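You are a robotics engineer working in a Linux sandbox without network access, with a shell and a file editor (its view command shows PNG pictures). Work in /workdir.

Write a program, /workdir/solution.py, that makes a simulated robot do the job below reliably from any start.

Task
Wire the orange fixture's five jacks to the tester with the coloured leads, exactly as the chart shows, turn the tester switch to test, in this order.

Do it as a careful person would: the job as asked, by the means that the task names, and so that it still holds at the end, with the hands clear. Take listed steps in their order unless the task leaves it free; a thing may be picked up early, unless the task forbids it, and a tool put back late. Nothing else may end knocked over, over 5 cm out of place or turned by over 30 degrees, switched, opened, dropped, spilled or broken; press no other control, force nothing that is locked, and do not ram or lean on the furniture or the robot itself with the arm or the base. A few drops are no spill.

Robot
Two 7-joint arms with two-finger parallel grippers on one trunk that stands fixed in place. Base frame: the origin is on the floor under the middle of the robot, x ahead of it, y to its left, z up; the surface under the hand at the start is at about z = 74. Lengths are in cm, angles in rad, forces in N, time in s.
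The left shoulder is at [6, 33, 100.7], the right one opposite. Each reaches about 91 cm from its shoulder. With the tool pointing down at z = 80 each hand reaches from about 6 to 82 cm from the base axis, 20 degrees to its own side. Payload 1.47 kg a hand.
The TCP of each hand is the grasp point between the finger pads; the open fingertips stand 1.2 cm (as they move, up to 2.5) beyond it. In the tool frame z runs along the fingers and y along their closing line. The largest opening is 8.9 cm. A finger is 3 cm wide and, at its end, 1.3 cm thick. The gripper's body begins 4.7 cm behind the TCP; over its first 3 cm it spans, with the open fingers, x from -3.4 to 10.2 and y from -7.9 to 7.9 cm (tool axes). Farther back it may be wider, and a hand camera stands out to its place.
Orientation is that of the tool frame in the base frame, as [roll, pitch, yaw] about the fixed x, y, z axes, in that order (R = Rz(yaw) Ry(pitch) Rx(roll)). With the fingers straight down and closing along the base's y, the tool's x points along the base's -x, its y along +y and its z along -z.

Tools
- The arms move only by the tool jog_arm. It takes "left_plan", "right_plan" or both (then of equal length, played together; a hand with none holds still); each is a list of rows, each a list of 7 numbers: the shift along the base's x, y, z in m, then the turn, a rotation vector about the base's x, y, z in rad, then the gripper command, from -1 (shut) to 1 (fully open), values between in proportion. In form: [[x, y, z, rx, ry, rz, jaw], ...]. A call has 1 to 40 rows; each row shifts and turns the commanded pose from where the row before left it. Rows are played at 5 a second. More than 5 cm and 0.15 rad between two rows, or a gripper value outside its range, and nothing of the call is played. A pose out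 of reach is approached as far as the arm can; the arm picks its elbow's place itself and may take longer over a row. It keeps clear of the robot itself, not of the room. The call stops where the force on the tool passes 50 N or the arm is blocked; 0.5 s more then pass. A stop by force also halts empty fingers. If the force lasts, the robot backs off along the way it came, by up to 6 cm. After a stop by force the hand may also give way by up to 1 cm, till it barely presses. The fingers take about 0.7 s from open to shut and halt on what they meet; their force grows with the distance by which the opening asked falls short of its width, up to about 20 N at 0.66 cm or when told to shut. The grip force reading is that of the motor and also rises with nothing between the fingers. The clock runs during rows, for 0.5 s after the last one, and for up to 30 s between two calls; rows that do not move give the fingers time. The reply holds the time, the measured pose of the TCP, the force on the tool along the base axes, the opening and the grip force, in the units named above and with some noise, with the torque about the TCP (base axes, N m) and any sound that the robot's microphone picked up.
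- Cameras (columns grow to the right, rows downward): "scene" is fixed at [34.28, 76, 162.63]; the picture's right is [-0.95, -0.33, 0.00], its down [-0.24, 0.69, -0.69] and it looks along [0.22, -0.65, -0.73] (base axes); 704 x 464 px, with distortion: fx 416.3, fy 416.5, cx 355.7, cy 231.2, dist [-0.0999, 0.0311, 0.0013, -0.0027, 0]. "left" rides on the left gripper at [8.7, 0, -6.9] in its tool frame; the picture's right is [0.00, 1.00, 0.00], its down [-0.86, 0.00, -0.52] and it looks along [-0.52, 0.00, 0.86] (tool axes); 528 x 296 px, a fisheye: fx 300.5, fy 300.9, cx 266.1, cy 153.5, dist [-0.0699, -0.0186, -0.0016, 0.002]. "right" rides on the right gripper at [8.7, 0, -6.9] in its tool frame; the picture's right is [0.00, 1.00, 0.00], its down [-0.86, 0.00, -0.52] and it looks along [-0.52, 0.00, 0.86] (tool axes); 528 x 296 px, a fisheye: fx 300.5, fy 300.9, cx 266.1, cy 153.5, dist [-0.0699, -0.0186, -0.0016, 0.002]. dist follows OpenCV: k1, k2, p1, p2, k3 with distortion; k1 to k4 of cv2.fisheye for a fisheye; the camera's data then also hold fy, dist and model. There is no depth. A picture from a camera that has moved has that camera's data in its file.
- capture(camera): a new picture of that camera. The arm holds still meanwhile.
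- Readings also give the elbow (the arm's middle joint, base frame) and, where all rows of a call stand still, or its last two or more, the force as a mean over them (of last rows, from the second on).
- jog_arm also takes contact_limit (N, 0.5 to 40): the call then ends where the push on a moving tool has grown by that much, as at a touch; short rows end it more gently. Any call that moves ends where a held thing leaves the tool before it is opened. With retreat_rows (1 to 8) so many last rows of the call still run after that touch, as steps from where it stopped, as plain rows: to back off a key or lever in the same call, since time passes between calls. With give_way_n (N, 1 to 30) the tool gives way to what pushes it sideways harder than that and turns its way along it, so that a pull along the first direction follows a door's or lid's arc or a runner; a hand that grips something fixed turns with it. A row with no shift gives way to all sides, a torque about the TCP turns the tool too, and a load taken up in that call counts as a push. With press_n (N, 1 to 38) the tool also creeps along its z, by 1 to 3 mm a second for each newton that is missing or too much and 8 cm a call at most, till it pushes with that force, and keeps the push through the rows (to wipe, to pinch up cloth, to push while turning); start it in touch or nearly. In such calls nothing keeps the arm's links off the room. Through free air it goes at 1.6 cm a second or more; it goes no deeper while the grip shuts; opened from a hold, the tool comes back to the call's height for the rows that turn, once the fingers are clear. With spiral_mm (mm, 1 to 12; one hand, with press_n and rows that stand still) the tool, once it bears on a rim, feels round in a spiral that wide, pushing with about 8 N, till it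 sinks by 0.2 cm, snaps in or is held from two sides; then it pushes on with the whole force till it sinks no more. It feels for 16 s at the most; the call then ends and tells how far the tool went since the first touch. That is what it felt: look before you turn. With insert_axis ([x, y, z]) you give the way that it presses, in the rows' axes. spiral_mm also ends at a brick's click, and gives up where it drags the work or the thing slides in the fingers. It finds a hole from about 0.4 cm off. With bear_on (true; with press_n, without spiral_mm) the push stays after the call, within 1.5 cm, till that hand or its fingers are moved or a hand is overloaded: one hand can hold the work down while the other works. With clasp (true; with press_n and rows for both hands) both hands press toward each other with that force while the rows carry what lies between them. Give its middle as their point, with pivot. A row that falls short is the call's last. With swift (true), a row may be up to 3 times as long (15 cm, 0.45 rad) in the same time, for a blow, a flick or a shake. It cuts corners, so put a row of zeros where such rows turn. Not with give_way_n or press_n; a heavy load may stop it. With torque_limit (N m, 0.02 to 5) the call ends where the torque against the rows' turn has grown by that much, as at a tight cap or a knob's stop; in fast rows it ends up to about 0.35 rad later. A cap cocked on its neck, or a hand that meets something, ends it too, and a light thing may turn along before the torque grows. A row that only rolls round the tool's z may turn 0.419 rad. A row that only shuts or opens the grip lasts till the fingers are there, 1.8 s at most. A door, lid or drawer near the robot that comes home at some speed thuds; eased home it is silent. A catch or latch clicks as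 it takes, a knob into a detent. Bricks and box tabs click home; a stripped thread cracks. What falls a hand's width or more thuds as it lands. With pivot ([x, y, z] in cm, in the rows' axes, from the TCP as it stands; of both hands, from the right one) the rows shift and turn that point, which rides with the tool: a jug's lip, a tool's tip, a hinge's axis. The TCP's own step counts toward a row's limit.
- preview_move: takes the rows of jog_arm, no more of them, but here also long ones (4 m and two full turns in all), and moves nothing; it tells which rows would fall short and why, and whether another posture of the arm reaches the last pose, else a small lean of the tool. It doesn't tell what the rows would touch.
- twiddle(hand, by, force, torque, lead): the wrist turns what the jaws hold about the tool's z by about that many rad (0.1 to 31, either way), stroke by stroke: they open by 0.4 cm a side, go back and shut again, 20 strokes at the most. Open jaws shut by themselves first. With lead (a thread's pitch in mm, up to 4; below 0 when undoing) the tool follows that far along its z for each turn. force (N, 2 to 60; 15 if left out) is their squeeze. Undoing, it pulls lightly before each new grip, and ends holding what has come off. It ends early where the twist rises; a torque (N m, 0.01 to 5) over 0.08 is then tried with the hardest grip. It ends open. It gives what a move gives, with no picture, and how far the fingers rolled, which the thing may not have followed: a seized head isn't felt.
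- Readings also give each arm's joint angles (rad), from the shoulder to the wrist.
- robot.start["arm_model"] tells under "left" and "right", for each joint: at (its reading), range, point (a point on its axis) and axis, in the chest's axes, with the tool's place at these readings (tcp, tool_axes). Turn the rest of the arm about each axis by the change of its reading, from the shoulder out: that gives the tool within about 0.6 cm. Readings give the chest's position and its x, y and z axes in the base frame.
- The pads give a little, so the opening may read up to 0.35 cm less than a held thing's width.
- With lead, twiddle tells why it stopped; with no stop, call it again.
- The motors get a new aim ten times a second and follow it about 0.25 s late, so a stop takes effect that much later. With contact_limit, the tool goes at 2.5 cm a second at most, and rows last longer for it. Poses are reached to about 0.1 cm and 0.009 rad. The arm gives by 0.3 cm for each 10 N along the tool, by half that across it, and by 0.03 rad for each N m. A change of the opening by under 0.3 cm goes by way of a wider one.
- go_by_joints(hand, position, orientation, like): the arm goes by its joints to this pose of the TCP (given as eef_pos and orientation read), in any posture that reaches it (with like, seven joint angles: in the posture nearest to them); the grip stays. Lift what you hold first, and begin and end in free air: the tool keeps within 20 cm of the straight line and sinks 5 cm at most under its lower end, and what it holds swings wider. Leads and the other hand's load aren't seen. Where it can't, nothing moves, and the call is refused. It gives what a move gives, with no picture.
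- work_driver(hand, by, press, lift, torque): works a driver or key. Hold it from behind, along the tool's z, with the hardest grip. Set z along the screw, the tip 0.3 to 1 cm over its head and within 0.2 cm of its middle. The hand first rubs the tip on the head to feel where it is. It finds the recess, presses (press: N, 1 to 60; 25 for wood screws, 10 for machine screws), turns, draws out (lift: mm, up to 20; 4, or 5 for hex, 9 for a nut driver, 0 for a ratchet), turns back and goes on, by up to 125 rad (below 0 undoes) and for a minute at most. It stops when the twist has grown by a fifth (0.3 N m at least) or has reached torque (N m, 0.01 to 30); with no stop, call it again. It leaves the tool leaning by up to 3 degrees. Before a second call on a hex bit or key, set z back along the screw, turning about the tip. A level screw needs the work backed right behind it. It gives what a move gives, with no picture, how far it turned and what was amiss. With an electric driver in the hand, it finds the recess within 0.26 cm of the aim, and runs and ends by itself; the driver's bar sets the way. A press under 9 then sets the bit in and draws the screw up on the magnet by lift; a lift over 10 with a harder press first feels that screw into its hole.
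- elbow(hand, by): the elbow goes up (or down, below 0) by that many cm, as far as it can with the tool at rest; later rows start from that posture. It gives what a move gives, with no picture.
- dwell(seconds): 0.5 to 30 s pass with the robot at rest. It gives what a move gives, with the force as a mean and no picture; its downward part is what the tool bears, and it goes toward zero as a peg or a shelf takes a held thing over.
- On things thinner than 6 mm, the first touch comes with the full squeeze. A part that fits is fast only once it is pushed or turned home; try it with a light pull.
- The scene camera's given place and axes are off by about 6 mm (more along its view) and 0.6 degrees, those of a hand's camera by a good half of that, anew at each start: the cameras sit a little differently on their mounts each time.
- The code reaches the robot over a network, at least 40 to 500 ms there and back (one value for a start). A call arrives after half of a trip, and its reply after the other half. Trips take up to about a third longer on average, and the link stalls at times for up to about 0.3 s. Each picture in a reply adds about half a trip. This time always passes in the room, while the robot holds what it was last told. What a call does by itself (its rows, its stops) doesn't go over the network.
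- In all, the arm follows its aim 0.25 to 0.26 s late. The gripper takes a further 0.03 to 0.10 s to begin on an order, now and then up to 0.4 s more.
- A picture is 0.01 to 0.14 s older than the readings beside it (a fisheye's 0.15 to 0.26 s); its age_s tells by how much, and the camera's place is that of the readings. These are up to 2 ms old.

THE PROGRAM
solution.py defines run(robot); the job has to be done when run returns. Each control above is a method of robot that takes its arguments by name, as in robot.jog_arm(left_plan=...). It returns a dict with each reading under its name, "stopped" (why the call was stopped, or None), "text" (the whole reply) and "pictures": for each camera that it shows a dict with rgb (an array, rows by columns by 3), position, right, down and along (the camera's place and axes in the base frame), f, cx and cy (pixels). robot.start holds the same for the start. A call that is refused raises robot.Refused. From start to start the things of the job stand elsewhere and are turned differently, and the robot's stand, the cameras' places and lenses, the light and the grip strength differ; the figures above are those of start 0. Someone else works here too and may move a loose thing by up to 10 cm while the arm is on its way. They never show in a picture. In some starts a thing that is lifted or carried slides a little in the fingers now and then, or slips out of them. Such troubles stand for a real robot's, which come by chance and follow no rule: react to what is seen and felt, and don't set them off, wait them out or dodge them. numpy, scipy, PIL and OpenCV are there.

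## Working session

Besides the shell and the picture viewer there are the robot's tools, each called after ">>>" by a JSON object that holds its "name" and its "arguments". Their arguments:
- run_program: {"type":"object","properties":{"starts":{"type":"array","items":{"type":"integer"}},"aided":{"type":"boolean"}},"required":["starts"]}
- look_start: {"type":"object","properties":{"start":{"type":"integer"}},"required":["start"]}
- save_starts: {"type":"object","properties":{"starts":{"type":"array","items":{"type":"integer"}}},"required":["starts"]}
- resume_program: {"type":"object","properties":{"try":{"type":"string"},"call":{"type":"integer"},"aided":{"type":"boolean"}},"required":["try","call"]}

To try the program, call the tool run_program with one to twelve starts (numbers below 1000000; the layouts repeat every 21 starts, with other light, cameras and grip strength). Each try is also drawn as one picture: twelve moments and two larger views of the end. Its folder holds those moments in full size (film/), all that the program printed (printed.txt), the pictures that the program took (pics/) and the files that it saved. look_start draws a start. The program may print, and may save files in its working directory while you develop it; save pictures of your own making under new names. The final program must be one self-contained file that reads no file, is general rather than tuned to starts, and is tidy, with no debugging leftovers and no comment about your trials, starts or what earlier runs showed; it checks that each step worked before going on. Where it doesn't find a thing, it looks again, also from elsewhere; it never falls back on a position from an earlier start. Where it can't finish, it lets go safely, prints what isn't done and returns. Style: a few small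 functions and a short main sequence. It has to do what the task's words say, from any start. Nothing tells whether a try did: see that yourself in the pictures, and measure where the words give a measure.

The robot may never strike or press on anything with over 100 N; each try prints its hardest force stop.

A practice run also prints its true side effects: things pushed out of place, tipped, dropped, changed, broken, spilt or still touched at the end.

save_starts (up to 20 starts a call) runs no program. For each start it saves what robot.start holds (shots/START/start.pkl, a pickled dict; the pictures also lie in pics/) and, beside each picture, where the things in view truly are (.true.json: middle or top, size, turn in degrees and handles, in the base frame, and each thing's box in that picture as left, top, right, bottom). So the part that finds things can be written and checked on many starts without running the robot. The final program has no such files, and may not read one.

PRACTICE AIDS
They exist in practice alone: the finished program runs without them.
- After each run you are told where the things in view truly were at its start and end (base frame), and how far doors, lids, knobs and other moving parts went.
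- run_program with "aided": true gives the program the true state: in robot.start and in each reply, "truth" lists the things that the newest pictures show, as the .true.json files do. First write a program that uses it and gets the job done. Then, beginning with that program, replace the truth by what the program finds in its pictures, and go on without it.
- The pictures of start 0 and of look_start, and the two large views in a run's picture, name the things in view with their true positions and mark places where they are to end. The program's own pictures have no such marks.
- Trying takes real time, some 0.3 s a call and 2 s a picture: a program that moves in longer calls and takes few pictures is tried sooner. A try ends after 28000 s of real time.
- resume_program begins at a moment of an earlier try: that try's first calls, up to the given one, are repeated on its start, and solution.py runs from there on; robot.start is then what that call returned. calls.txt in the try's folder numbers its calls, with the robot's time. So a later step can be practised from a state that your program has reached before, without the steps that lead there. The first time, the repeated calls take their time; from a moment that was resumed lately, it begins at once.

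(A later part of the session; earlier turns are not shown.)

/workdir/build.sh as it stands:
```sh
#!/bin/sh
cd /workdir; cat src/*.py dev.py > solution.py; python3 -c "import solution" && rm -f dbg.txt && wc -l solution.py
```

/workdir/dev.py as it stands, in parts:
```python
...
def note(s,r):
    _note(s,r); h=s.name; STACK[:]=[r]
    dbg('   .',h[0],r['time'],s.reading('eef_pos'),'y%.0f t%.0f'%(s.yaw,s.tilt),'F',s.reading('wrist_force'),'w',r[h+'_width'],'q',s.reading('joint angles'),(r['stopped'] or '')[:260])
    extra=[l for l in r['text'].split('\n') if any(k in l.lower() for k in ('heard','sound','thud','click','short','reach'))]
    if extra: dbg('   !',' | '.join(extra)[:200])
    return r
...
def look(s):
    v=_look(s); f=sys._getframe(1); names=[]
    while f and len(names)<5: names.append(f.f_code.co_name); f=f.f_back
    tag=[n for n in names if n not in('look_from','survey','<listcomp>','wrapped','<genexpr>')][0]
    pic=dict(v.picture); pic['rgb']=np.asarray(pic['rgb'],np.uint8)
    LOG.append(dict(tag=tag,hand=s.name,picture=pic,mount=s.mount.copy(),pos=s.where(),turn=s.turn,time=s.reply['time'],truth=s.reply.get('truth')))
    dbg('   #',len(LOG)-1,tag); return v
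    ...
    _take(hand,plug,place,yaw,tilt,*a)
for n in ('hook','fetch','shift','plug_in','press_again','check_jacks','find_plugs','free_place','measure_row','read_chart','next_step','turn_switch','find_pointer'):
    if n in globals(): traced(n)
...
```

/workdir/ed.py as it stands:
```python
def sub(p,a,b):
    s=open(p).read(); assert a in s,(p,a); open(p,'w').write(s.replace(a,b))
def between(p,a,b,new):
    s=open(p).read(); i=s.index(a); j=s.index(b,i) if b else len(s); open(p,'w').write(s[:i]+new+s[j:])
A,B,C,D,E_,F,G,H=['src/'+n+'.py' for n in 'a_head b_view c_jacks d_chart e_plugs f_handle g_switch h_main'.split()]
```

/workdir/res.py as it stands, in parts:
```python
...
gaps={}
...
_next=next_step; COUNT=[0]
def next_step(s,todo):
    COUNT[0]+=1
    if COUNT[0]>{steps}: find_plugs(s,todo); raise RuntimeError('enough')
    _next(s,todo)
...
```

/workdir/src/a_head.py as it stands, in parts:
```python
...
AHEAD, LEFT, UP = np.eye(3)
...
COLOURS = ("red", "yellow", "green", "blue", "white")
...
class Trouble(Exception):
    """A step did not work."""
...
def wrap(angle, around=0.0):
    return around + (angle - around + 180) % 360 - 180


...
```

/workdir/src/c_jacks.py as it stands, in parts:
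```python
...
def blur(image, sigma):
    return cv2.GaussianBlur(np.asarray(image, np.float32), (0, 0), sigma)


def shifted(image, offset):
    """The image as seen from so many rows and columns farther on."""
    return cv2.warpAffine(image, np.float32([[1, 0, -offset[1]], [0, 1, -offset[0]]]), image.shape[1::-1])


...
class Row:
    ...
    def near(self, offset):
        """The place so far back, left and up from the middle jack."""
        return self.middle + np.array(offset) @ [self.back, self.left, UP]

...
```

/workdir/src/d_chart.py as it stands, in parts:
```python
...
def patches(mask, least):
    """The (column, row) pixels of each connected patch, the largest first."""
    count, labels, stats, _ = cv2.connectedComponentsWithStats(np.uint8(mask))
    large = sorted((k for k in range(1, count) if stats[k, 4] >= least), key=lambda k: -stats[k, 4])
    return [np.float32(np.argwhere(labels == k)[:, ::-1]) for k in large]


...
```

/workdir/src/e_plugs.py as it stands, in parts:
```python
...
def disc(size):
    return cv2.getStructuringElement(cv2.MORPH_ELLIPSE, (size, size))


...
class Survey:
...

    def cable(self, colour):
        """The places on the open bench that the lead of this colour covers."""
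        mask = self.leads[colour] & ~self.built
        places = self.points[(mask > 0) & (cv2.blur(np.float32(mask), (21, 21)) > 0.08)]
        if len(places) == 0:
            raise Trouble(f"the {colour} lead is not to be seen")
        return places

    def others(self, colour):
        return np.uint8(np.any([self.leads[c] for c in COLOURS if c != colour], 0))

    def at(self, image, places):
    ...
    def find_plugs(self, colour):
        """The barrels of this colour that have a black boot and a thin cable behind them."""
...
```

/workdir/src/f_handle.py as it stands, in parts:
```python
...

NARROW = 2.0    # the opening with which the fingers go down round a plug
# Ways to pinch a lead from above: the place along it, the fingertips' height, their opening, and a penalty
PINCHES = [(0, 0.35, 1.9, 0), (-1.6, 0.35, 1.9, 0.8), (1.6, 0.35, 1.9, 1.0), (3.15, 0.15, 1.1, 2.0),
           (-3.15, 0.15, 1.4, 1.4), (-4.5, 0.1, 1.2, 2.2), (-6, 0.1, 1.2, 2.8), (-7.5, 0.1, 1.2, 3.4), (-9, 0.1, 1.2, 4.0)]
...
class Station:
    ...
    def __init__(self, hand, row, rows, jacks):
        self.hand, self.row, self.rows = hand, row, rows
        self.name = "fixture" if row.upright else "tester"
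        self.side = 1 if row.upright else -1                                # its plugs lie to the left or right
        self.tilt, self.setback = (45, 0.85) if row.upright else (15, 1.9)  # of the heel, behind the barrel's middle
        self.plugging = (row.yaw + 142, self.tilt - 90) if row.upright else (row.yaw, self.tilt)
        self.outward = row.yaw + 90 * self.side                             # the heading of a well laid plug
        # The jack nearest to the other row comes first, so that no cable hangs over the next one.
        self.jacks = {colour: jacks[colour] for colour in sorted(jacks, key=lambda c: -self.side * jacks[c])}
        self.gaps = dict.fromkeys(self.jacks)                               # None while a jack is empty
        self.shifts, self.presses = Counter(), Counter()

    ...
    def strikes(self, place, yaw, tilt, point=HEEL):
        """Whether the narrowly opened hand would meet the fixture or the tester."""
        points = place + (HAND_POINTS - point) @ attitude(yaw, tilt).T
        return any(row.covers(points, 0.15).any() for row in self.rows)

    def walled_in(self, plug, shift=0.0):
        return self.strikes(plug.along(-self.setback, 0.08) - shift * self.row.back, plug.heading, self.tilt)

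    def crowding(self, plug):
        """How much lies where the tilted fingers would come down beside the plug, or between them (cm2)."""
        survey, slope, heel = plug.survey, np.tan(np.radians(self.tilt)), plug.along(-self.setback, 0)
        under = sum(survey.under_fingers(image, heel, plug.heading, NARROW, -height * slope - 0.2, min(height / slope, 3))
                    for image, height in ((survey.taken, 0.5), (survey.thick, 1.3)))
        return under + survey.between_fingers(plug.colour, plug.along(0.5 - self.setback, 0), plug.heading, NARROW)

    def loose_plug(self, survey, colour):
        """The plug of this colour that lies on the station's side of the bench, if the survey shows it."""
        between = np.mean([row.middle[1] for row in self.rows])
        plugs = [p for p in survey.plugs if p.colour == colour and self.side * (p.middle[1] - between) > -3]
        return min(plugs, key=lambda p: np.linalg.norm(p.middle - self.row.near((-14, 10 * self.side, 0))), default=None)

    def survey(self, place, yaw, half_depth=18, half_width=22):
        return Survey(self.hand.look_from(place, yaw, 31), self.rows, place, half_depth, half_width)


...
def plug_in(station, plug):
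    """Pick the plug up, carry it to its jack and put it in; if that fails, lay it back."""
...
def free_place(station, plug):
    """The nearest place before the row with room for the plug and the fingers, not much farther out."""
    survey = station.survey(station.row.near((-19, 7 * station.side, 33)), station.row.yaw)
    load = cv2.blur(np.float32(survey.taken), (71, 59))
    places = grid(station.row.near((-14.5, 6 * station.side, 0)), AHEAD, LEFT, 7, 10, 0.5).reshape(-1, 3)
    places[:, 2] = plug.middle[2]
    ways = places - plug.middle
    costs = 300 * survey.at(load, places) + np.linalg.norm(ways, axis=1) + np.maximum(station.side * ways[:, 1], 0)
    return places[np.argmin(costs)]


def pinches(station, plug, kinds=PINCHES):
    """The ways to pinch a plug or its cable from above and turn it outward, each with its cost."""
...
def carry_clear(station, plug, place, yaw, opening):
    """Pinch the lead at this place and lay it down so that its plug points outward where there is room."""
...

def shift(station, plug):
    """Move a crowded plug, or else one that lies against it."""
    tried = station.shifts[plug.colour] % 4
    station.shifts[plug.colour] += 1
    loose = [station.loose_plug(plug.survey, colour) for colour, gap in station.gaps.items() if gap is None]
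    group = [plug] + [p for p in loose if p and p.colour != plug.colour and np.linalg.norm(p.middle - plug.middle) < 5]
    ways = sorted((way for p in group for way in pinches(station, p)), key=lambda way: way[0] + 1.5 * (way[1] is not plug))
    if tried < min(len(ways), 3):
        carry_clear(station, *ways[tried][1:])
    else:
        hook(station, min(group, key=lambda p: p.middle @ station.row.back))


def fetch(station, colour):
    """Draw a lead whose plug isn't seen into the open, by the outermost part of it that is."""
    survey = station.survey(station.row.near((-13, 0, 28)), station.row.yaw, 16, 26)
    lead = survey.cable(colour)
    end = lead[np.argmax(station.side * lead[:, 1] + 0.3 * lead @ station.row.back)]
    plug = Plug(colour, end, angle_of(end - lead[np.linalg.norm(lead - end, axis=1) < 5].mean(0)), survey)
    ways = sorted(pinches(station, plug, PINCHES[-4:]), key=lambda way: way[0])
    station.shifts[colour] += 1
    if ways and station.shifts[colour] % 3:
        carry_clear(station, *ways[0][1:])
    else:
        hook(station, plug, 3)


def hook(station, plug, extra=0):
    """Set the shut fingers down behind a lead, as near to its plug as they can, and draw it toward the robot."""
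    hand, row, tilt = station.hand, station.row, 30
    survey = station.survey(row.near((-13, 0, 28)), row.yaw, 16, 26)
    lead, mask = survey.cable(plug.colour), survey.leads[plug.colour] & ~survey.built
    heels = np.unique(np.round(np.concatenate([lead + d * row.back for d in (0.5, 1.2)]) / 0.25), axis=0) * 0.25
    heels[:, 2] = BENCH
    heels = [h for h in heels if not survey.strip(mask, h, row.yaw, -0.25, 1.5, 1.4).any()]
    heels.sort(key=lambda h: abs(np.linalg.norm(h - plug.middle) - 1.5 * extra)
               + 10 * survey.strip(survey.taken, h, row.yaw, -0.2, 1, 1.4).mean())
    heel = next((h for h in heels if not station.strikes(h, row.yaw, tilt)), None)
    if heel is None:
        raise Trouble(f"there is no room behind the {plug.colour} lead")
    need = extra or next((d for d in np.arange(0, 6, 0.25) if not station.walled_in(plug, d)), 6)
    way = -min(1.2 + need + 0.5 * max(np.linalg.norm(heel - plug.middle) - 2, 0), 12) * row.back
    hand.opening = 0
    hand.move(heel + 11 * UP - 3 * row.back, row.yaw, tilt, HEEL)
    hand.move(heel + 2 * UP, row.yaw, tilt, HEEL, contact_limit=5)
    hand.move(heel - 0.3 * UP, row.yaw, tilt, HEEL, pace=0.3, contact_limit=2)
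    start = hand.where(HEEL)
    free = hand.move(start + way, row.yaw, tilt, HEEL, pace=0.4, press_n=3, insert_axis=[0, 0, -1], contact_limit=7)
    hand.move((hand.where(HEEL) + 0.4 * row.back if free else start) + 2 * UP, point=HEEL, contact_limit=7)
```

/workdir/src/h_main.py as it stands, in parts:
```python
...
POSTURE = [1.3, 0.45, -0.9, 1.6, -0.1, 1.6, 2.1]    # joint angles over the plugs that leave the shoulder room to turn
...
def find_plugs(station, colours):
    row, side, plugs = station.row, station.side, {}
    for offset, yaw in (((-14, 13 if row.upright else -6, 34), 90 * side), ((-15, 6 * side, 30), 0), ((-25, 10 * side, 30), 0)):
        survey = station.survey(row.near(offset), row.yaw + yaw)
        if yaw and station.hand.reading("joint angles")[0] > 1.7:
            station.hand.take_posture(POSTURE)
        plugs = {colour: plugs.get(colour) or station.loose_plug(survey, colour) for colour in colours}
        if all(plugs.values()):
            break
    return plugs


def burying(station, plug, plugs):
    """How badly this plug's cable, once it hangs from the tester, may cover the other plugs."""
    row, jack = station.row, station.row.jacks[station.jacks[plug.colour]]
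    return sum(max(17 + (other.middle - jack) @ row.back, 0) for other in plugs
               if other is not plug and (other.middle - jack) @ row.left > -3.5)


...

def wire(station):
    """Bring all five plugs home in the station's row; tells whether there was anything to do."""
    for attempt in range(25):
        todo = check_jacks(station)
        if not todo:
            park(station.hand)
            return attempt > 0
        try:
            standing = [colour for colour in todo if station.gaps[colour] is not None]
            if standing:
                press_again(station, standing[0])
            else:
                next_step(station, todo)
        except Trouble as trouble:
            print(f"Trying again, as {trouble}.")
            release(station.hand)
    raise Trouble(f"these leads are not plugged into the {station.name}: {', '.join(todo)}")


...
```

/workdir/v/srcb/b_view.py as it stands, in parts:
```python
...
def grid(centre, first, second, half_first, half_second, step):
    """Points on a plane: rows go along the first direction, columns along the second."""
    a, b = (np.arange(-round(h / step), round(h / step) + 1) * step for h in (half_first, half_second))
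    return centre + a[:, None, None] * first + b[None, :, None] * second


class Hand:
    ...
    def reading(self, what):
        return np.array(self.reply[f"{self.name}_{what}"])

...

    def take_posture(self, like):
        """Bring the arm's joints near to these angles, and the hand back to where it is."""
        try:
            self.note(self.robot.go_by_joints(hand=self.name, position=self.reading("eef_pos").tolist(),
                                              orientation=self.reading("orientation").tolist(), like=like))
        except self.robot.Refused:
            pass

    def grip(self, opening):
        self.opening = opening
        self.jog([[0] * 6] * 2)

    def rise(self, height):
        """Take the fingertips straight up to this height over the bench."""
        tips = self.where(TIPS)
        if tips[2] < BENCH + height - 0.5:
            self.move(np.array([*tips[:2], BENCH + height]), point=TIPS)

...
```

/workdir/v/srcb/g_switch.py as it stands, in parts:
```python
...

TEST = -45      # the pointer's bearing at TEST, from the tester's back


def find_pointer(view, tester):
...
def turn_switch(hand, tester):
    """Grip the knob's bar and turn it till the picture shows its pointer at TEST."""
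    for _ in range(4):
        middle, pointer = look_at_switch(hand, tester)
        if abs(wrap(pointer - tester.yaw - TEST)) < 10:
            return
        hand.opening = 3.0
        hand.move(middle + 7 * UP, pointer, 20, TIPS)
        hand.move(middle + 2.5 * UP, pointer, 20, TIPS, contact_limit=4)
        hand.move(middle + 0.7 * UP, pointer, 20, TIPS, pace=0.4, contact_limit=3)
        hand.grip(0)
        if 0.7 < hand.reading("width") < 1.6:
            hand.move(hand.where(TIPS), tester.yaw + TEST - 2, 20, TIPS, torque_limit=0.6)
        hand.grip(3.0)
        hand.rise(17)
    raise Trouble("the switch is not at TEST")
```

```bash
cd /workdir && for d in runs/026_start{86,89,92,94,100,102,104}; do echo $d; sed -n '/TURN_SWITCH/,$p' $d/dbg.txt | grep '^   \. r' | sed -n '1p;5p;7p;9p' | sed 's/F \[[^]]*\]//' | cut -c1-150; done; cat kin.py | head -40
```

```text
runs/026_start86
   . r 742.7 [69.01 -6.92 91.38] y0 t31  w 8.86 q [ 1.13  0.65 -0.82  1.74  0.44  0.46  0.2 ] 
   . r 751.3 [72.27 -7.54 86.68] y44 t20  w 2.95 q [ 0.61  0.75 -0.38  1.41  0.57  0.77 -0.77] 
   . r 756.2 [72.26 -6.38 86.65] y-45 t20  w 1.0 q [ 0.91  1.1  -0.89  1.    0.47  1.17  1.06] stopped in row 14 (right hand): the torque grew by the 
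   . r 758.5 [72.11 -6.47 93.31] y-45 t20  w 3.0 q [ 0.88  1.03 -0.9   0.91  0.43  1.29  1.06] 
runs/026_start89
   . r 837.7 [69.08 -6.86 91.48] y-0 t31  w 8.89 q [ 1.15  0.67 -0.84  1.73  0.46  0.48  0.19] 
   . r 847.1 [72.16 -7.53 86.68] y45 t20  w 2.98 q [ 0.62  0.75 -0.39  1.4   0.58  0.78 -0.79] 
   . r 853.0 [72.19 -6.33 86.7 ] y-45 t20  w 1.0 q [ 0.92  1.1  -0.9   1.01  0.48  1.16  1.06] stopped in row 14 (right hand): the torque grew by the 
   . r 855.8 [72.22 -6.32 93.37] y-46 t20  w 3.01 q [ 0.86  1.04 -0.9   0.87  0.44  1.31  1.07] 
runs/026_start92
   . r 748.8 [68.89 -7.32 91.51] y0 t31  w 8.89 q [ 1.19  0.68 -0.89  1.75  0.54  0.48  0.12] 
   . r 758.4 [72.21 -7.7  86.72] y45 t20  w 2.96 q [ 0.65  0.76 -0.45  1.4   0.64  0.8  -0.83] 
   . r 764.2 [72.19 -6.32 86.73] y-45 t20  w 1.0 q [ 0.93  1.12 -0.94  1.    0.53  1.18  1.04] stopped in row 14 (right hand): the torque grew by the 
   . r 766.9 [72.25 -6.21 93.29] y-46 t20  w 3.01 q [ 0.88  1.06 -0.95  0.88  0.48  1.31  1.06] 
runs/026_start94
   . r 1455.2 [68.98 -7.07 91.51] y0 t30  w 8.88 q [ 1.19  0.69 -0.9   1.73  0.56  0.5   0.12] 
   . r 1464.1 [72.2  -7.51 86.68] y43 t20  w 2.94 q [ 0.68  0.76 -0.47  1.41  0.67  0.78 -0.8 ] 
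   . r 1469.5 [72.26 -6.37 86.71] y-45 t20  w 0.99 q [ 0.93  1.13 -0.96  0.99  0.54  1.19  1.04] stopped in row 13 (right hand): the torque grew by th
   . r 1472.2 [72.18 -6.23 93.39] y-45 t20  w 2.99 q [ 0.89  1.06 -0.96  0.89  0.5   1.31  1.04] 
runs/026_start100
   . r 760.3 [69.   -6.96 91.34] y-0 t31  w 8.89 q [ 1.13  0.65 -0.82  1.74  0.44  0.46  0.2 ] 
   . r 768.3 [72.25 -7.65 86.74] y46 t20  w 2.97 q [ 0.59  0.75 -0.37  1.4   0.58  0.78 -0.81] 
   . r 773.3 [72.23 -6.39 86.69] y-45 t20  w 1.01 q [ 0.91  1.1  -0.89  1.    0.47  1.17  1.06] 
   . r 775.7 [72.21 -6.64 93.12] y-46 t20  w 3.0 q [ 0.87  1.04 -0.9   0.9   0.43  1.29  1.07] 
runs/026_start102
   . r 884.2 [68.99 -6.99 91.44] y-0 t30  w 8.87 q [ 1.16  0.67 -0.85  1.73  0.47  0.49  0.19] 
   . r 891.6 [72.17 -7.47 86.72] y43 t20  w 2.95 q [ 0.64  0.75 -0.41  1.41  0.59  0.78 -0.76] 
   . r 896.4 [72.23 -6.36 86.69] y-45 t20  w 1.02 q [ 0.92  1.1  -0.91  1.    0.49  1.17  1.06] stopped in row 13 (right hand): the torque grew by the
   . r 898.5 [72.17 -6.38 93.21] y-45 t20  w 3.0 q [ 0.9   1.03 -0.92  0.92  0.45  1.27  1.06] 
runs/026_start104
   . r 662.2 [68.78 -6.87 91.49] y0 t30  w 8.87 q [ 2.77 -0.79 -2.06  1.66 -1.28  0.89  1.18] 
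   . r 670.2 [72.22 -7.59 86.71] y43 t20  w 2.99 q [ 2.74 -1.14 -1.92  1.36 -1.09  1.    0.08] 
   . r 674.6 [72.19 -6.43 86.73] y-42 t21  w 1.01 q [ 3.06 -1.41 -1.55  1.03 -1.8   1.71  1.66] 
   . r 677.1 [72.09 -6.47 87.12] y-42 t21  w 3.02 q [ 3.06 -1.4  -1.54  1.03 -1.8   1.71  1.65] 
import numpy as np, pickle
from scipy.spatial.transform import Rotation as Rot
S=pickle.load(open('/workdir/shots/0/start.pkl','rb'))
CH=np.array([0,0,100.7])
def fk(h,q,full=False):
    m=S['arm_model'][h]; R=np.eye(3); t=np.zeros(3); ax=[]; pt=[]
    for i in range(7):
        a=np.array(m['axis'][i]); a/=np.linalg.norm(a); p=np.array(m['point'][i])+CH
        ax.append(R@a); pt.append(R@p+t)
        Ri=Rot.from_rotvec(a*(q[i]-m['at'][i])).as_matrix()
        t=t+R@(p-Ri@p); R=R@Ri
    P=R@(np.array(m['tcp'])+CH)+t; O=R@np.array(m['tool_axes']).T
    return (P,O,np.array(ax),np.array(pt)) if full else (P,O)
def ik(h,P,O,q0,it=200):
    m=S['arm_model'][h]; lo,hi=np.array(m['range']).T; q=np.array(q0,float)
    for _ in range(it):
        p,o,ax,pt=fk(h,q,True)
        e=np.r_[(P-p)/30,Rot.from_matrix(O@o.T).as_rotvec()]
        if np.linalg.norm(e)<1e-4: return q
        J=np.vstack([np.cross(ax,p-pt).T/30,ax.T])
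        dq=J.T@np.linalg.solve(J@J.T+1e-3*np.eye(6),e)
        dq*=min(1,0.3/np.abs(dq).max())
        q=np.clip(q+dq,lo+0.03,hi-0.03)
    return None
def tool(z,x):
    z=np.array(z,float); z/=np.linalg.norm(z); x=np.array(x,float); x-=z*(x@z); x/=np.linalg.norm(x)
    return np.c_[x,np.cross(z,x),z]
if __name__=='__main__':
    np.set_printoptions(precision=2,suppress=True,linewidth=150)
    for h in ('left','right'):
        print(h,fk(h,np.zeros(7),True))
    rng=np.random.default_rng(0)
    def sols(name,h,P,O):
        print(name,h,P)
        out=[]
        for k in range(40):
            q0=np.array([rng.uniform(-1.5,1.5),rng.uniform(-.5,1),rng.uniform(-1.5,1.5),rng.uniform(.5,2.5),rng.uniform(-3,3),rng.uniform(-1.5,2.5),rng.uniform(-3,3)])
            q=ik(h,np.array(P,float),O,q0)
            if q is not None: out.append(q)
        out.sort(key=lambda q:abs(q[2]))
```

```bash
cd /workdir && cp -r src src_026 && python3 - <<'EOF'
from ed import *
between(B,'    def take_posture','    def grip','''    def ease_shoulder(self, like):
        """If the shoulder has turned far, bring the arm's joints near to these angles, high over the bench."""
        if self.reading("joint angles")[0] > 1.7:
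            self.rise(25)
            with suppress(self.robot.Refused):
                self.note(self.robot.go_by_joints(hand=self.name, position=self.reading("eef_pos").tolist(),
                                                  orientation=self.reading("orientation").tolist(), like=like))

''')
sub(H,'''        if yaw and station.hand.reading("joint angles")[0] > 1.7:
            station.hand.take_posture(POSTURE)
''','''        if yaw:
            station.hand.ease_shoulder(POSTURE)
''')
sub(G,'''TEST = -45      # the pointer's bearing at TEST, from the tester's back
''','''TEST = -45                                                  # the pointer's bearing at TEST, from the tester's back
SWITCH_POSTURE = [1.15, 0.65, -0.85, 1.7, 0.45, 0.5, 0.2]   # joint angles that leave the shoulder room to turn
''')
sub(G,'''            return
        hand.opening = 3.0
''','''            return
        hand.ease_shoulder(SWITCH_POSTURE)
        hand.opening = 3.0
''')
between(E_,'    def cable','    def others','''    def cable(self, colour):
        """The places on the open bench that long stretches of the lead of this colour cover."""
        mask = self.leads[colour] & ~self.built
        mask &= cv2.blur(np.float32(mask), (21, 21)) > 0.08
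        stretches = [np.int32(p) for p in patches(cv2.dilate(mask, disc(13)), 0) if np.hypot(*np.ptp(p, axis=0)) > 70]
        if not stretches:
            raise Trouble(f"the {colour} lead is not to be seen")
        columns, rows = np.concatenate(stretches).T
        return self.points[rows, columns][mask[rows, columns] > 0]

''')
sub(F,'''        self.plugging =''','''        self.room = 9 if row.upright else 7.5                               # how far before the jacks it needs a plug
        self.plugging =''')
sub(F,'''    places = grid(station.row.near((-14.5, 6 * station.side, 0)), AHEAD, LEFT, 7, 10, 0.5).reshape(-1, 3)
''','''    middle = station.row.near((-(NEAREST + station.room) / 2, 6 * station.side, 0))
    places = grid(middle, AHEAD, LEFT, (NEAREST - station.room) / 2, 10, 0.5).reshape(-1, 3)
''')
sub(F,'''NARROW = 2.0    # the opening with which the fingers go down round a plug
''','''NARROW = 2.0    # the opening with which the fingers go down round a plug
NEAREST = 21.5  # how far before the jacks a lead may be laid, short of the bench's edge
''')
between(F,'def shift','def fetch','''def shift(station, plug):
    """Move a plug that is walled in or crowded, or else one that lies against it."""
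    tried = station.shifts[plug.colour] % 4
    station.shifts[plug.colour] += 1
    loose = [station.loose_plug(plug.survey, colour) for colour, gap in station.gaps.items()
             if gap is None and colour != plug.colour and not station.walled_in(plug)]
    group = [plug] + [p for p in loose if p and np.linalg.norm(p.middle - plug.middle) < 5]
    ways = sorted((way for p in group for way in pinches(station, p)), key=lambda way: way[0] + 1.5 * (way[1] is not plug))
    if tried < min(len(ways), 3):
        carry_clear(station, *ways[tried][1:])
    else:
        hook(station, min(group, key=lambda p: p.middle @ station.row.back))


''')
sub(F,'''    heel = next((h for h in heels if not station.strikes(h, row.yaw, tilt)), None)
    if heel is None:
        raise Trouble(f"there is no room behind the {plug.colour} lead")
    need = extra or next((d for d in np.arange(0, 6, 0.25) if not station.walled_in(plug, d)), 6)
    way = -min(1.2 + need + 0.5 * max(np.linalg.norm(heel - plug.middle) - 2, 0), 12) * row.back
''','''    heel = next((h for h in heels if (row.middle - h) @ row.back < NEAREST - 3 and not station.strikes(h, row.yaw, tilt)), None)
    if heel is None:
        raise Trouble(f"there is no room behind the {plug.colour} lead")
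    need = extra or next((d for d in np.arange(1, 6, 0.25) if not station.walled_in(plug, d - 1)), 6)
    far = 1.2 + need + 0.5 * (min(station.shifts[plug.colour], 5) + max(np.linalg.norm(heel - plug.middle) - 2, 0))
    way = -min(far, 12, NEAREST - 1 - (row.middle - heel) @ row.back) * row.back
''')
sub(F,'''press_n=3, insert_axis=[0, 0, -1], contact_limit=7)''','''press_n=3, insert_axis=[0, 0, -1], contact_limit=14)''')
between(H,'def next_step','def wire(','''def look_closely(station, plug):
    """The plug as a view from right above shows it; None if it isn't there."""
    yaw = station.outward + np.clip(wrap(plug.heading - station.outward), -60, 60)
    for aside in (0, -5 * station.row.back):
        close = station.loose_plug(station.survey(plug.middle + aside + 25 * UP, yaw, 12, 12), plug.colour)
        if close:
            return close
    return None


def next_step(station, todo):
    """Plug in the next lead, or else make room for that."""
    untouched = len(todo) == len(COLOURS)
    due = todo[:1] if station.row.upright else todo
    plugs = find_plugs(station, todo if untouched else due)
    missing = [colour for colour, plug in plugs.items() if not plug and untouched and station.shifts[colour] < 2]
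    walled = [plug for plug in plugs.values() if plug and station.walled_in(plug)]
    seen = [plugs[colour] for colour in due if plugs[colour]]
    if not walled and (missing or not seen):
        return fetch(station, (missing or todo)[0])
    plug = walled[0] if walled else min(seen, key=lambda plug: burying(station, plug, seen))
    close = look_closely(station, plug)
    plug = close or plug
    if walled or station.walled_in(plug) or station.crowding(plug) > 0.25 or abs(wrap(plug.heading - station.outward)) > 110:
        shift(station, plug)
    elif close:
        plug_in(station, plug)
    else:
        raise Trouble(f"the {plug.colour} plug is no longer where it was")


''')
sub(H,'range(25)','range(35)')
EOF
sed -i "s/'fetch','shift','plug_in','press_again','check_jacks'/'fetch','shift','plug_in','press_again','check_jacks'/" dev.py; sed -i "s/if n not in('look_from','survey',/if n not in('look_from','look_closely','survey',/" dev.py; ./build.sh; python3 -c "import solution"; cat res.py; cat pack.py
```

```text
997 solution.py
"""res.py RUN TIME [STEPS]: builds solution.py to resume that run at the last check of the jacks before TIME; prints the call."""
import sys,re,os
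from lab import *
run,t=sys.argv[1],float(sys.argv[2]); steps=int(sys.argv[3]) if len(sys.argv)>3 else 99
L=log('runs/'+run); lines=open(f'runs/{run}/dbg.txt').read().split('\n')
t0,name=[(float(l.split()[0]),l.split()[2]) for l in lines if ' check_jacks ' in l and not l.startswith(' ') and float(l.split()[0])<=t][-1]
gaps={}
for l in lines:
    if ' check_jacks ' in l and not l.startswith(' ') and float(l.split()[0])<=t0: gaps[l.split()[2]]={k:eval(v) for k,v in re.findall(r'(\w+):(\S+)',l)}
call=[int(l.split()[0]) for l in open(f'runs/{run}/calls.txt') if l[0].isdigit() and float(l.split()[1])<=t0+0.06][-1]
yaw={}
for l in lines:
    m=re.match(r'   \. (\w) ([\d.]+) \[.*?\] y(-?\d+)',l)
    if m and float(m[2])<=t0: yaw[m[1]]=int(m[3])
L0=log(sorted(r for r in glob.glob('runs/*_'+run.split('_')[1]) if glob.glob(r+'/log.pkl') and 'sight_row' in open(r+'/dbg.txt').read())[-1])
mounts={h:[l['mount'].tolist() for l in L0 if l.get('hand')==h][-1] for h in('left','right')}
rows=[(l['upright'],l['middle'].tolist(),float(l['yaw']),float(l['pitch'])) for l in L if l['tag']=='row']
os.system('./build.sh')
open('solution.py','a').write(f'''
def find_stations(left,right):
    left.yaw,right.yaw=wrap(left.yaw,{yaw['l']}),wrap(right.yaw,{yaw['r']}); left.mount,right.mount=np.array({mounts['left']}),np.array({mounts['right']})
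    fixture,tester=[Row(*r) for r in {rows}]
    for r in(fixture,tester): LOG.append(dict(tag='row',upright=r.upright,middle=r.middle,yaw=r.yaw,pitch=r.pitch))
    chart=dict(red=(0,1),yellow=(1,3),green=(2,0),blue=(3,4),white=(4,2))
    S=[Station(hand,row,[fixture,tester],{{c:e[end] for c,e in chart.items()}}) for hand,row,end in((right,tester,1),(left,fixture,0))]
    for s in S: s.gaps.update({gaps}.get(s.name,dict.fromkeys(COLOURS,0.) if s.name=='tester' else {{}}))
    if {name=='fixture'}: wire(S[1])
    return S
_next=next_step; COUNT=[0]
def next_step(s,todo):
    COUNT[0]+=1
    if COUNT[0]>{steps}: find_plugs(s,todo); raise RuntimeError('enough')
    _next(s,todo)
''')
print('call',call,'at',t0,name)
"""Keeps one sample picture set per logged run for the stress test."""
from lab import *
out={}
for run in sorted(glob.glob('runs/02[126]*')):
    L=log(run); rows=[(l['upright'],l['middle'],l['yaw'],l['pitch']) for l in L if l['tag']=='row']
    if len(rows)<2: continue
    d=dict(rows=rows)
    for h in('left','right'):
        P=[l for l in L if l.get('hand')==h]; g=lambda t:[l for l in P if l['tag']==t]
        d[h]=dict(sight=g('sight_row')[-1],chart=g('look_at_chart')[-1:],measure=g('measure_row')[:5],far=g('find_plugs')[0],close=g('next_step')[:1],check=g('check_jacks')[-1],empty=g('check_jacks')[0],switch=g('look_at_switch')[:1],nm=len(g('measure_row')),ns=len(g('sight_row')),nc=len(g('look_at_chart')))
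    out[run[5:]]=d
    o=[]
    for h in('left','right'):
        v=view_of(d[h]['far']); o+=[np.median(v.sample(grid(np.array([*v.position[:2],74.]),AHEAD,LEFT,5,10,0.3)).reshape(-1,3),0).astype(int).tolist(),d[h]['nm'],d[h]['ns']]
    print(run[-3:],*o,d['left']['nc'],end=' | ')
pickle.dump(out,open('v/pack.pkl','wb'))
```

>>> {"name": "run_program", "arguments": {"starts": [94,96,98,102,103,104]}}

```text
start 94: the program ran to its end; ended at 2562 s after 1273 calls; force stops 0; side effects: none; picture: runs/027_start94/film.png
truly, at the start (base frame, cm): red test lead middle [52.6, 5.8, 74.2]; red plug middle [52.6, 31.7, 74.6], turned -177.0 degrees; red plug middle [52.6, -20.1, 74.6], turned -2.0 degrees; yellow test lead middle [45.4, 15.8, 74.2]; yellow plug middle [44.9, 41.7, 74.6], turned -178.0 degrees; yellow plug middle [45.9, -10.1, 74.6], turned -8.0 degrees; green test lead middle [59.7, 10.8, 74.2]; green plug middle [58.9, 36.7, 74.6], turned 1.0 degrees; green plug middle [60.6, -15.1, 74.6], turned -178.0 degrees; blue test lead middle [48.9, 4.7, 74.2]; blue plug middle [49.1, 30.6, 74.6], turned -1.0 degrees; blue plug middle [48.7, -21.2, 74.6], turned -1.0 degrees; white test lead middle [55.8, 6.2, 74.2]; white plug middle [56.0, 32.1, 74.6], turned -2.0 degrees; white plug middle [55.6, -19.7, 74.6], turned -1.0 degrees; tester switch middle [72.8, -7.0, 83.7], turned to 0.0 degrees (shut 0.0, open 90.0)
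truly, at the end (base frame, cm): red test lead middle [59.1, 11.8, 79.4]; red plug middle [67.1, 29.4, 79.4], turned -170.0 degrees; red plug middle [66.3, -2.8, 77.8], turned 118.0 degrees; yellow test lead middle [59.5, 6.3, 77.8]; yellow plug middle [67.1, 25.2, 79.5], turned -29.0 degrees; yellow plug middle [66.3, -11.2, 77.8], turned -91.0 degrees; green test lead middle [56.1, 7.4, 78.1]; green plug middle [67.1, 21.0, 79.4], turned 104.0 degrees; green plug middle [49.5, -6.8, 74.9], turned 1.0 degrees; blue test lead middle [64.9, 1.3, 79.6]; blue plug middle [67.1, 16.8, 79.4], turned -9.0 degrees; blue plug middle [66.4, -15.4, 77.8], turned 91.0 degrees; white test lead middle [59.2, 2.2, 78.3]; white plug middle [67.1, 12.6, 79.4], turned -28.0 degrees; white plug middle [66.4, -7.0, 77.8], turned 107.0 degrees; tester switch middle [72.8, -7.0, 83.7], turned to 0.0 degrees (shut 0.0, open 90.0)
truly, parts that move: tester switch turns from 0 (shut) to 90 (open) degrees: 0 at the start, 0 to 0 on the way, 0 at the end
Trying again, as the green plug did not come between the fingers.
Trying again, as there is no room behind the green lead.
Trying again, as there is no room behind the green lead.
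Trying again, as there is no room behind the green lead.
Trying again, as there is no room behind the green lead.
Trying again, as there is no room behind the green lead.
Trying again, as there is no room behind the green lead.
Trying again, as there is no room behind the green lead.
Trying again, as there is no room behind the green lead.
Trying again, as there is no room behind the green lead.
Trying again, as there is no room behind the green lead.
Trying again, as there is no room behind the green lead.
Trying again, as there is no room behind the green lead.
Trying again, as the green plug did not snap into its jack.
Trying again, as the green plug did not snap into its jack.
Trying again, as the green plug did not snap into its jack.
Trying again, as the green plug did not snap into its jack.
Trying again, as the green plug did not snap into its jack.
Trying again, as the green plug did not snap into its jack.
Trying again, as the green plug did not snap into its jack.
Trying again, as the green plug did not snap into its jack.
Trying again, as the green plug did not snap into its jack.
Trying again, as the green plug did not snap into its jack.
Trying again, as the green plug did not snap into its jack.
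Trying again, as the green plug did not snap into its jack.
Trying again, as the green plug did not snap into its jack.
Trying again, as the green plug did not snap into its jack.
Not done: the wiring and the switch, as these leads are not plugged into the tester: green.

start 96: the program ran to its end; ended at 877 s after 426 calls; force stops 0; side effects: none; picture: runs/027_start96/film.png
truly, at the start (base frame, cm): red test lead middle [52.6, 10.2, 74.2]; red plug middle [52.6, 36.1, 74.6], turned -177.0 degrees; red plug middle [52.6, -15.7, 74.6], turned -2.0 degrees; yellow test lead middle [43.7, 11.5, 74.2]; yellow plug middle [43.0, 37.4, 74.6], turned -178.0 degrees; yellow plug middle [44.5, -14.4, 74.6], turned -8.0 degrees; green test lead middle [62.0, 12.3, 74.2]; green plug middle [62.6, 38.3, 74.6], turned 0.0 degrees; green plug middle [60.8, -13.5, 74.6], turned 175.0 degrees; blue test lead middle [47.9, 10.9, 74.2]; blue plug middle [46.1, 36.7, 74.6], turned 4.0 degrees; blue plug middle [49.6, -15.0, 74.6], turned 3.0 degrees; white test lead middle [61.7, 14.0, 74.3]; white plug middle [57.1, 39.5, 74.6], turned 10.0 degrees; white plug middle [66.6, -11.5, 74.6], turned -170.0 degrees; tester switch middle [72.8, -7.0, 83.7], turned to 0.0 degrees (shut 0.0, open 90.0)
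truly, at the end (base frame, cm): red test lead middle [59.5, 11.7, 78.9]; red plug middle [67.1, 29.4, 79.4], turned -27.0 degrees; red plug middle [66.4, -2.8, 77.8], turned 97.0 degrees; yellow test lead middle [61.1, 6.3, 81.0]; yellow plug middle [67.1, 25.2, 79.4], turned -32.0 degrees; yellow plug middle [66.4, -11.2, 77.8], turned 93.0 degrees; green test lead middle [60.8, 8.8, 78.8]; green plug middle [67.1, 21.0, 79.4], turned 38.0 degrees; green plug middle [66.4, 1.4, 77.8], turned 95.0 degrees; blue test lead middle [61.0, -0.3, 79.6]; blue plug middle [67.1, 16.8, 79.4], turned -27.0 degrees; blue plug middle [66.4, -15.4, 77.8], turned 97.0 degrees; white test lead middle [60.3, 4.4, 77.5]; white plug middle [67.1, 12.6, 79.4], turned -16.0 degrees; white plug middle [66.4, -7.0, 77.8], turned -92.0 degrees; tester switch middle [72.8, -7.0, 83.7], turned to 90.0 degrees (shut 0.0, open 90.0)
truly, parts that move: tester switch turns from 0 (shut) to 90 (open) degrees: 0 at the start, 0 to 90 on the way, 90 at the end
The leads are wired as the chart shows, and the switch is at TEST.

start 98: the program ran to its end; ended at 1082 s after 594 calls; force stops 0; side effects: none; picture: runs/027_start98/film.png
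truly, at the start (base frame, cm): red test lead middle [60.8, 16.7, 74.2]; red plug middle [56.3, 42.1, 74.6], turned -167.0 degrees; red plug middle [65.8, -8.7, 74.6], turned -167.0 degrees; yellow test lead middle [49.8, 19.3, 74.2]; yellow plug middle [49.0, 45.0, 74.6], turned -179.0 degrees; yellow plug middle [48.2, -6.2, 74.6], turned -14.0 degrees; green test lead middle [62.7, 6.4, 74.3]; green plug middle [60.4, 32.2, 74.6], turned -170.0 degrees; green plug middle [65.3, -19.3, 74.6], turned 5.0 degrees; blue test lead middle [47.5, 4.3, 74.3]; blue plug middle [52.2, 29.1, 74.6], turned -34.0 degrees; blue plug middle [46.8, -21.4, 74.6], turned 177.0 degrees; white test lead middle [52.4, 3.5, 74.2]; white plug middle [54.5, 29.3, 74.6], turned -5.0 degrees; white plug middle [50.1, -22.3, 74.6], turned -42.0 degrees; tester switch middle [72.8, -7.0, 83.7], turned to 0.0 degrees (shut 0.0, open 90.0)
truly, at the end (base frame, cm): red test lead middle [61.7, 13.7, 78.5]; red plug middle [67.1, 29.4, 79.4], turned -29.0 degrees; red plug middle [66.4, -2.8, 77.8], turned 111.0 degrees; yellow test lead middle [60.6, 8.0, 77.9]; yellow plug middle [67.1, 25.2, 79.4], turned -40.0 degrees; yellow plug middle [66.4, -11.2, 77.8], turned 94.0 degrees; green test lead middle [58.7, 9.4, 78.1]; green plug middle [67.1, 21.0, 79.4], turned -6.0 degrees; green plug middle [66.4, 1.4, 77.8], turned 92.0 degrees; blue test lead middle [60.6, -0.1, 79.1]; blue plug middle [67.1, 16.8, 79.4], turned -28.0 degrees; blue plug middle [66.4, -15.4, 77.8], turned 93.0 degrees; white test lead middle [60.8, 6.4, 78.0]; white plug middle [67.1, 12.6, 79.4], turned -108.0 degrees; white plug middle [66.4, -7.0, 77.8], turned 94.0 degrees; tester switch middle [72.8, -7.0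, 83.7], turned to 90.0 degrees (shut 0.0, open 90.0)
truly, parts that move: tester switch turns from 0 (shut) to 90 (open) degrees: 0 at the start, 0 to 90 on the way, 90 at the end
Trying again, as the white plug did not come between the fingers.
Trying again, as the white plug did not snap into its jack.
Trying again, as the white plug did not snap into its jack.
The leads are wired as the chart shows, and the switch is at TEST.

start 102: the program ran to its end; ended at 731 s after 443 calls; force stops 0; side effects: none; picture: runs/027_start102/film.png
truly, at the start (base frame, cm): red test lead middle [57.2, 13.4, 74.3]; red plug middle [60.6, 39.0, 74.6], turned 171.0 degrees; red plug middle [52.0, -11.8, 74.6], turned -9.0 degrees; yellow test lead middle [49.4, 16.0, 74.3]; yellow plug middle [51.5, 41.7, 74.6], turned -4.0 degrees; yellow plug middle [44.1, -9.1, 74.6], turned 170.0 degrees; green test lead middle [60.3, 6.9, 74.7]; green plug middle [63.4, 32.3, 77.3], turned 2.0 degrees; green plug middle [59.5, -18.9, 74.6], turned 180.0 degrees; blue test lead middle [47.3, 12.8, 74.2]; blue plug middle [47.4, 38.3, 74.6], turned -3.0 degrees; blue plug middle [47.2, -12.7, 74.6], turned -180.0 degrees; white test lead middle [55.5, 7.1, 74.2]; white plug middle [54.2, 32.8, 74.6], turned 1.0 degrees; white plug middle [56.7, -18.6, 74.6], turned 1.0 degrees; tester switch middle [72.8, -7.0, 83.7], turned to 0.0 degrees (shut 0.0, open 90.0)
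truly, at the end (base frame, cm): red test lead middle [60.0, 12.6, 78.4]; red plug middle [67.1, 29.4, 79.4], turned -73.0 degrees; red plug middle [66.4, -2.7, 77.8], turned 91.0 degrees; yellow test lead middle [60.2, 6.4, 79.6]; yellow plug middle [67.1, 25.2, 79.4], turned -27.0 degrees; yellow plug middle [66.4, -11.2, 77.8], turned -91.0 degrees; green test lead middle [61.2, 11.7, 78.4]; green plug middle [67.1, 21.0, 79.4], turned -5.0 degrees; green plug middle [66.4, 1.4, 77.8], turned -90.0 degrees; blue test lead middle [60.2, 0.1, 79.7]; blue plug middle [67.1, 16.8, 79.4], turned -26.0 degrees; blue plug middle [66.4, -15.4, 77.8], turned 103.0 degrees; white test lead middle [59.3, 5.1, 77.6]; white plug middle [67.1, 12.6, 79.4], turned -49.0 degrees; white plug middle [66.4, -7.0, 77.8], turned 94.0 degrees; tester switch middle [72.8, -7.0, 83.7], turned to 90.0 degrees (shut 0.0, open 90.0)
truly, parts that move: tester switch turns from 0 (shut) to 90 (open) degrees: 0 at the start, 0 to 90 on the way, 90 at the end
Trying again, as the green plug did not come between the fingers.
The leads are wired as the chart shows, and the switch is at TEST.

start 103: the program ran to its end; ended at 942 s after 585 calls; force stops 0; side effects: none; picture: runs/027_start103/film.png
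truly, at the start (base frame, cm): red test lead middle [60.6, 15.4, 74.2]; red plug middle [56.7, 40.7, 74.6], turned -171.0 degrees; red plug middle [64.9, -10.0, 74.6], turned -169.0 degrees; yellow test lead middle [42.6, 5.9, 74.2]; yellow plug middle [42.8, 31.8, 74.6], turned -180.0 degrees; yellow plug middle [42.4, -20.0, 74.6], turned -10.0 degrees; green test lead middle [60.8, 7.3, 74.3]; green plug middle [60.7, 33.2, 74.6], turned 0.0 degrees; green plug middle [60.2, -18.5, 74.6], turned 180.0 degrees; blue test lead middle [49.2, 8.5, 74.2]; blue plug middle [48.7, 34.4, 74.6], turned 1.0 degrees; blue plug middle [49.7, -17.4, 74.6], turned 0.0 degrees; white test lead middle [59.2, 2.6, 74.3]; white plug middle [54.6, 28.0, 74.6], turned 11.0 degrees; white plug middle [64.2, -22.7, 74.6], turned -170.0 degrees; tester switch middle [72.8, -7.0, 83.7], turned to 0.0 degrees (shut 0.0, open 90.0)
truly, at the end (base frame, cm): red test lead middle [61.5, 13.2, 78.5]; red plug middle [67.1, 29.4, 79.4], turned -29.0 degrees; red plug middle [66.4, -2.8, 77.8], turned -113.0 degrees; yellow test lead middle [60.8, 6.5, 80.4]; yellow plug middle [67.1, 25.2, 79.4], turned -41.0 degrees; yellow plug middle [66.4, -11.2, 77.8], turned 92.0 degrees; green test lead middle [60.5, 6.8, 79.0]; green plug middle [67.1, 21.0, 79.4], turned 175.0 degrees; green plug middle [66.4, 1.4, 77.8], turned -90.0 degrees; blue test lead middle [59.7, 0.2, 78.4]; blue plug middle [67.1, 16.8, 79.4], turned -37.0 degrees; blue plug middle [66.4, -15.4, 77.8], turned 93.0 degrees; white test lead middle [58.3, 3.4, 78.6]; white plug middle [67.1, 12.6, 79.4], turned 152.0 degrees; white plug middle [66.4, -7.0, 77.8], turned 88.0 degrees; tester switch middle [72.8, -7.0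, 83.7], turned to 90.0 degrees (shut 0.0, open 90.0)
truly, parts that move: tester switch turns from 0 (shut) to 90 (open) degrees: 0 at the start, 0 to 90 on the way, 90 at the end
Trying again, as the fingers did not get down beside the white plug.
The leads are wired as the chart shows, and the switch is at TEST.

start 104: the program ran to its end; ended at 718 s after 420 calls; force stops 0; side effects: none; picture: runs/027_start104/film.png
truly, at the start (base frame, cm): red test lead middle [50.9, 8.9, 74.3]; red plug middle [51.6, 34.5, 74.6], turned 2.0 degrees; red plug middle [51.7, -16.8, 74.6], turned 178.0 degrees; yellow test lead middle [44.9, 11.4, 74.2]; yellow plug middle [44.2, 37.3, 74.6], turned -178.0 degrees; yellow plug middle [45.7, -14.5, 74.6], turned -10.0 degrees; green test lead middle [60.5, 2.8, 74.2]; green plug middle [60.4, 28.7, 74.6], turned 0.0 degrees; green plug middle [60.6, -23.1, 74.6], turned -179.0 degrees; blue test lead middle [54.0, 16.3, 74.4]; blue plug middle [55.6, 41.4, 74.6], turned 12.0 degrees; blue plug middle [50.7, -8.6, 74.6], turned -172.0 degrees; white test lead middle [50.3, 8.4, 74.6]; white plug middle [46.1, 33.6, 74.6], turned 14.0 degrees; white plug middle [55.4, -16.6, 74.6], turned -168.0 degrees; tester switch middle [72.8, -7.0, 83.7], turned to 0.0 degrees (shut 0.0, open 90.0)
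truly, at the end (base frame, cm): red test lead middle [61.6, 11.8, 80.5]; red plug middle [67.1, 29.4, 79.4], turned 113.0 degrees; red plug middle [66.4, -2.8, 77.8], turned -90.0 degrees; yellow test lead middle [60.4, 6.6, 80.4]; yellow plug middle [67.1, 25.2, 79.4], turned -28.0 degrees; yellow plug middle [66.4, -11.2, 77.8], turned -109.0 degrees; green test lead middle [60.1, 7.1, 78.2]; green plug middle [67.1, 21.0, 79.4], turned -122.0 degrees; green plug middle [66.4, 1.4, 77.8], turned 87.0 degrees; blue test lead middle [59.5, 1.4, 77.8]; blue plug middle [67.1, 16.8, 79.4], turned -31.0 degrees; blue plug middle [66.4, -15.4, 77.8], turned 92.0 degrees; white test lead middle [60.1, 3.9, 80.1]; white plug middle [67.1, 12.6, 79.4], turned 153.0 degrees; white plug middle [66.4, -7.0, 77.8], turned -89.0 degrees; tester switch middle [72.8, -7.0, 83.7], turned to 90.0 degrees (shut 0.0, open 90.0)
truly, parts that move: tester switch turns from 0 (shut) to 90 (open) degrees: 0 at the start, 0 to 90 on the way, 90 at the end
The leads are wired as the chart shows, and the switch is at TEST.
```

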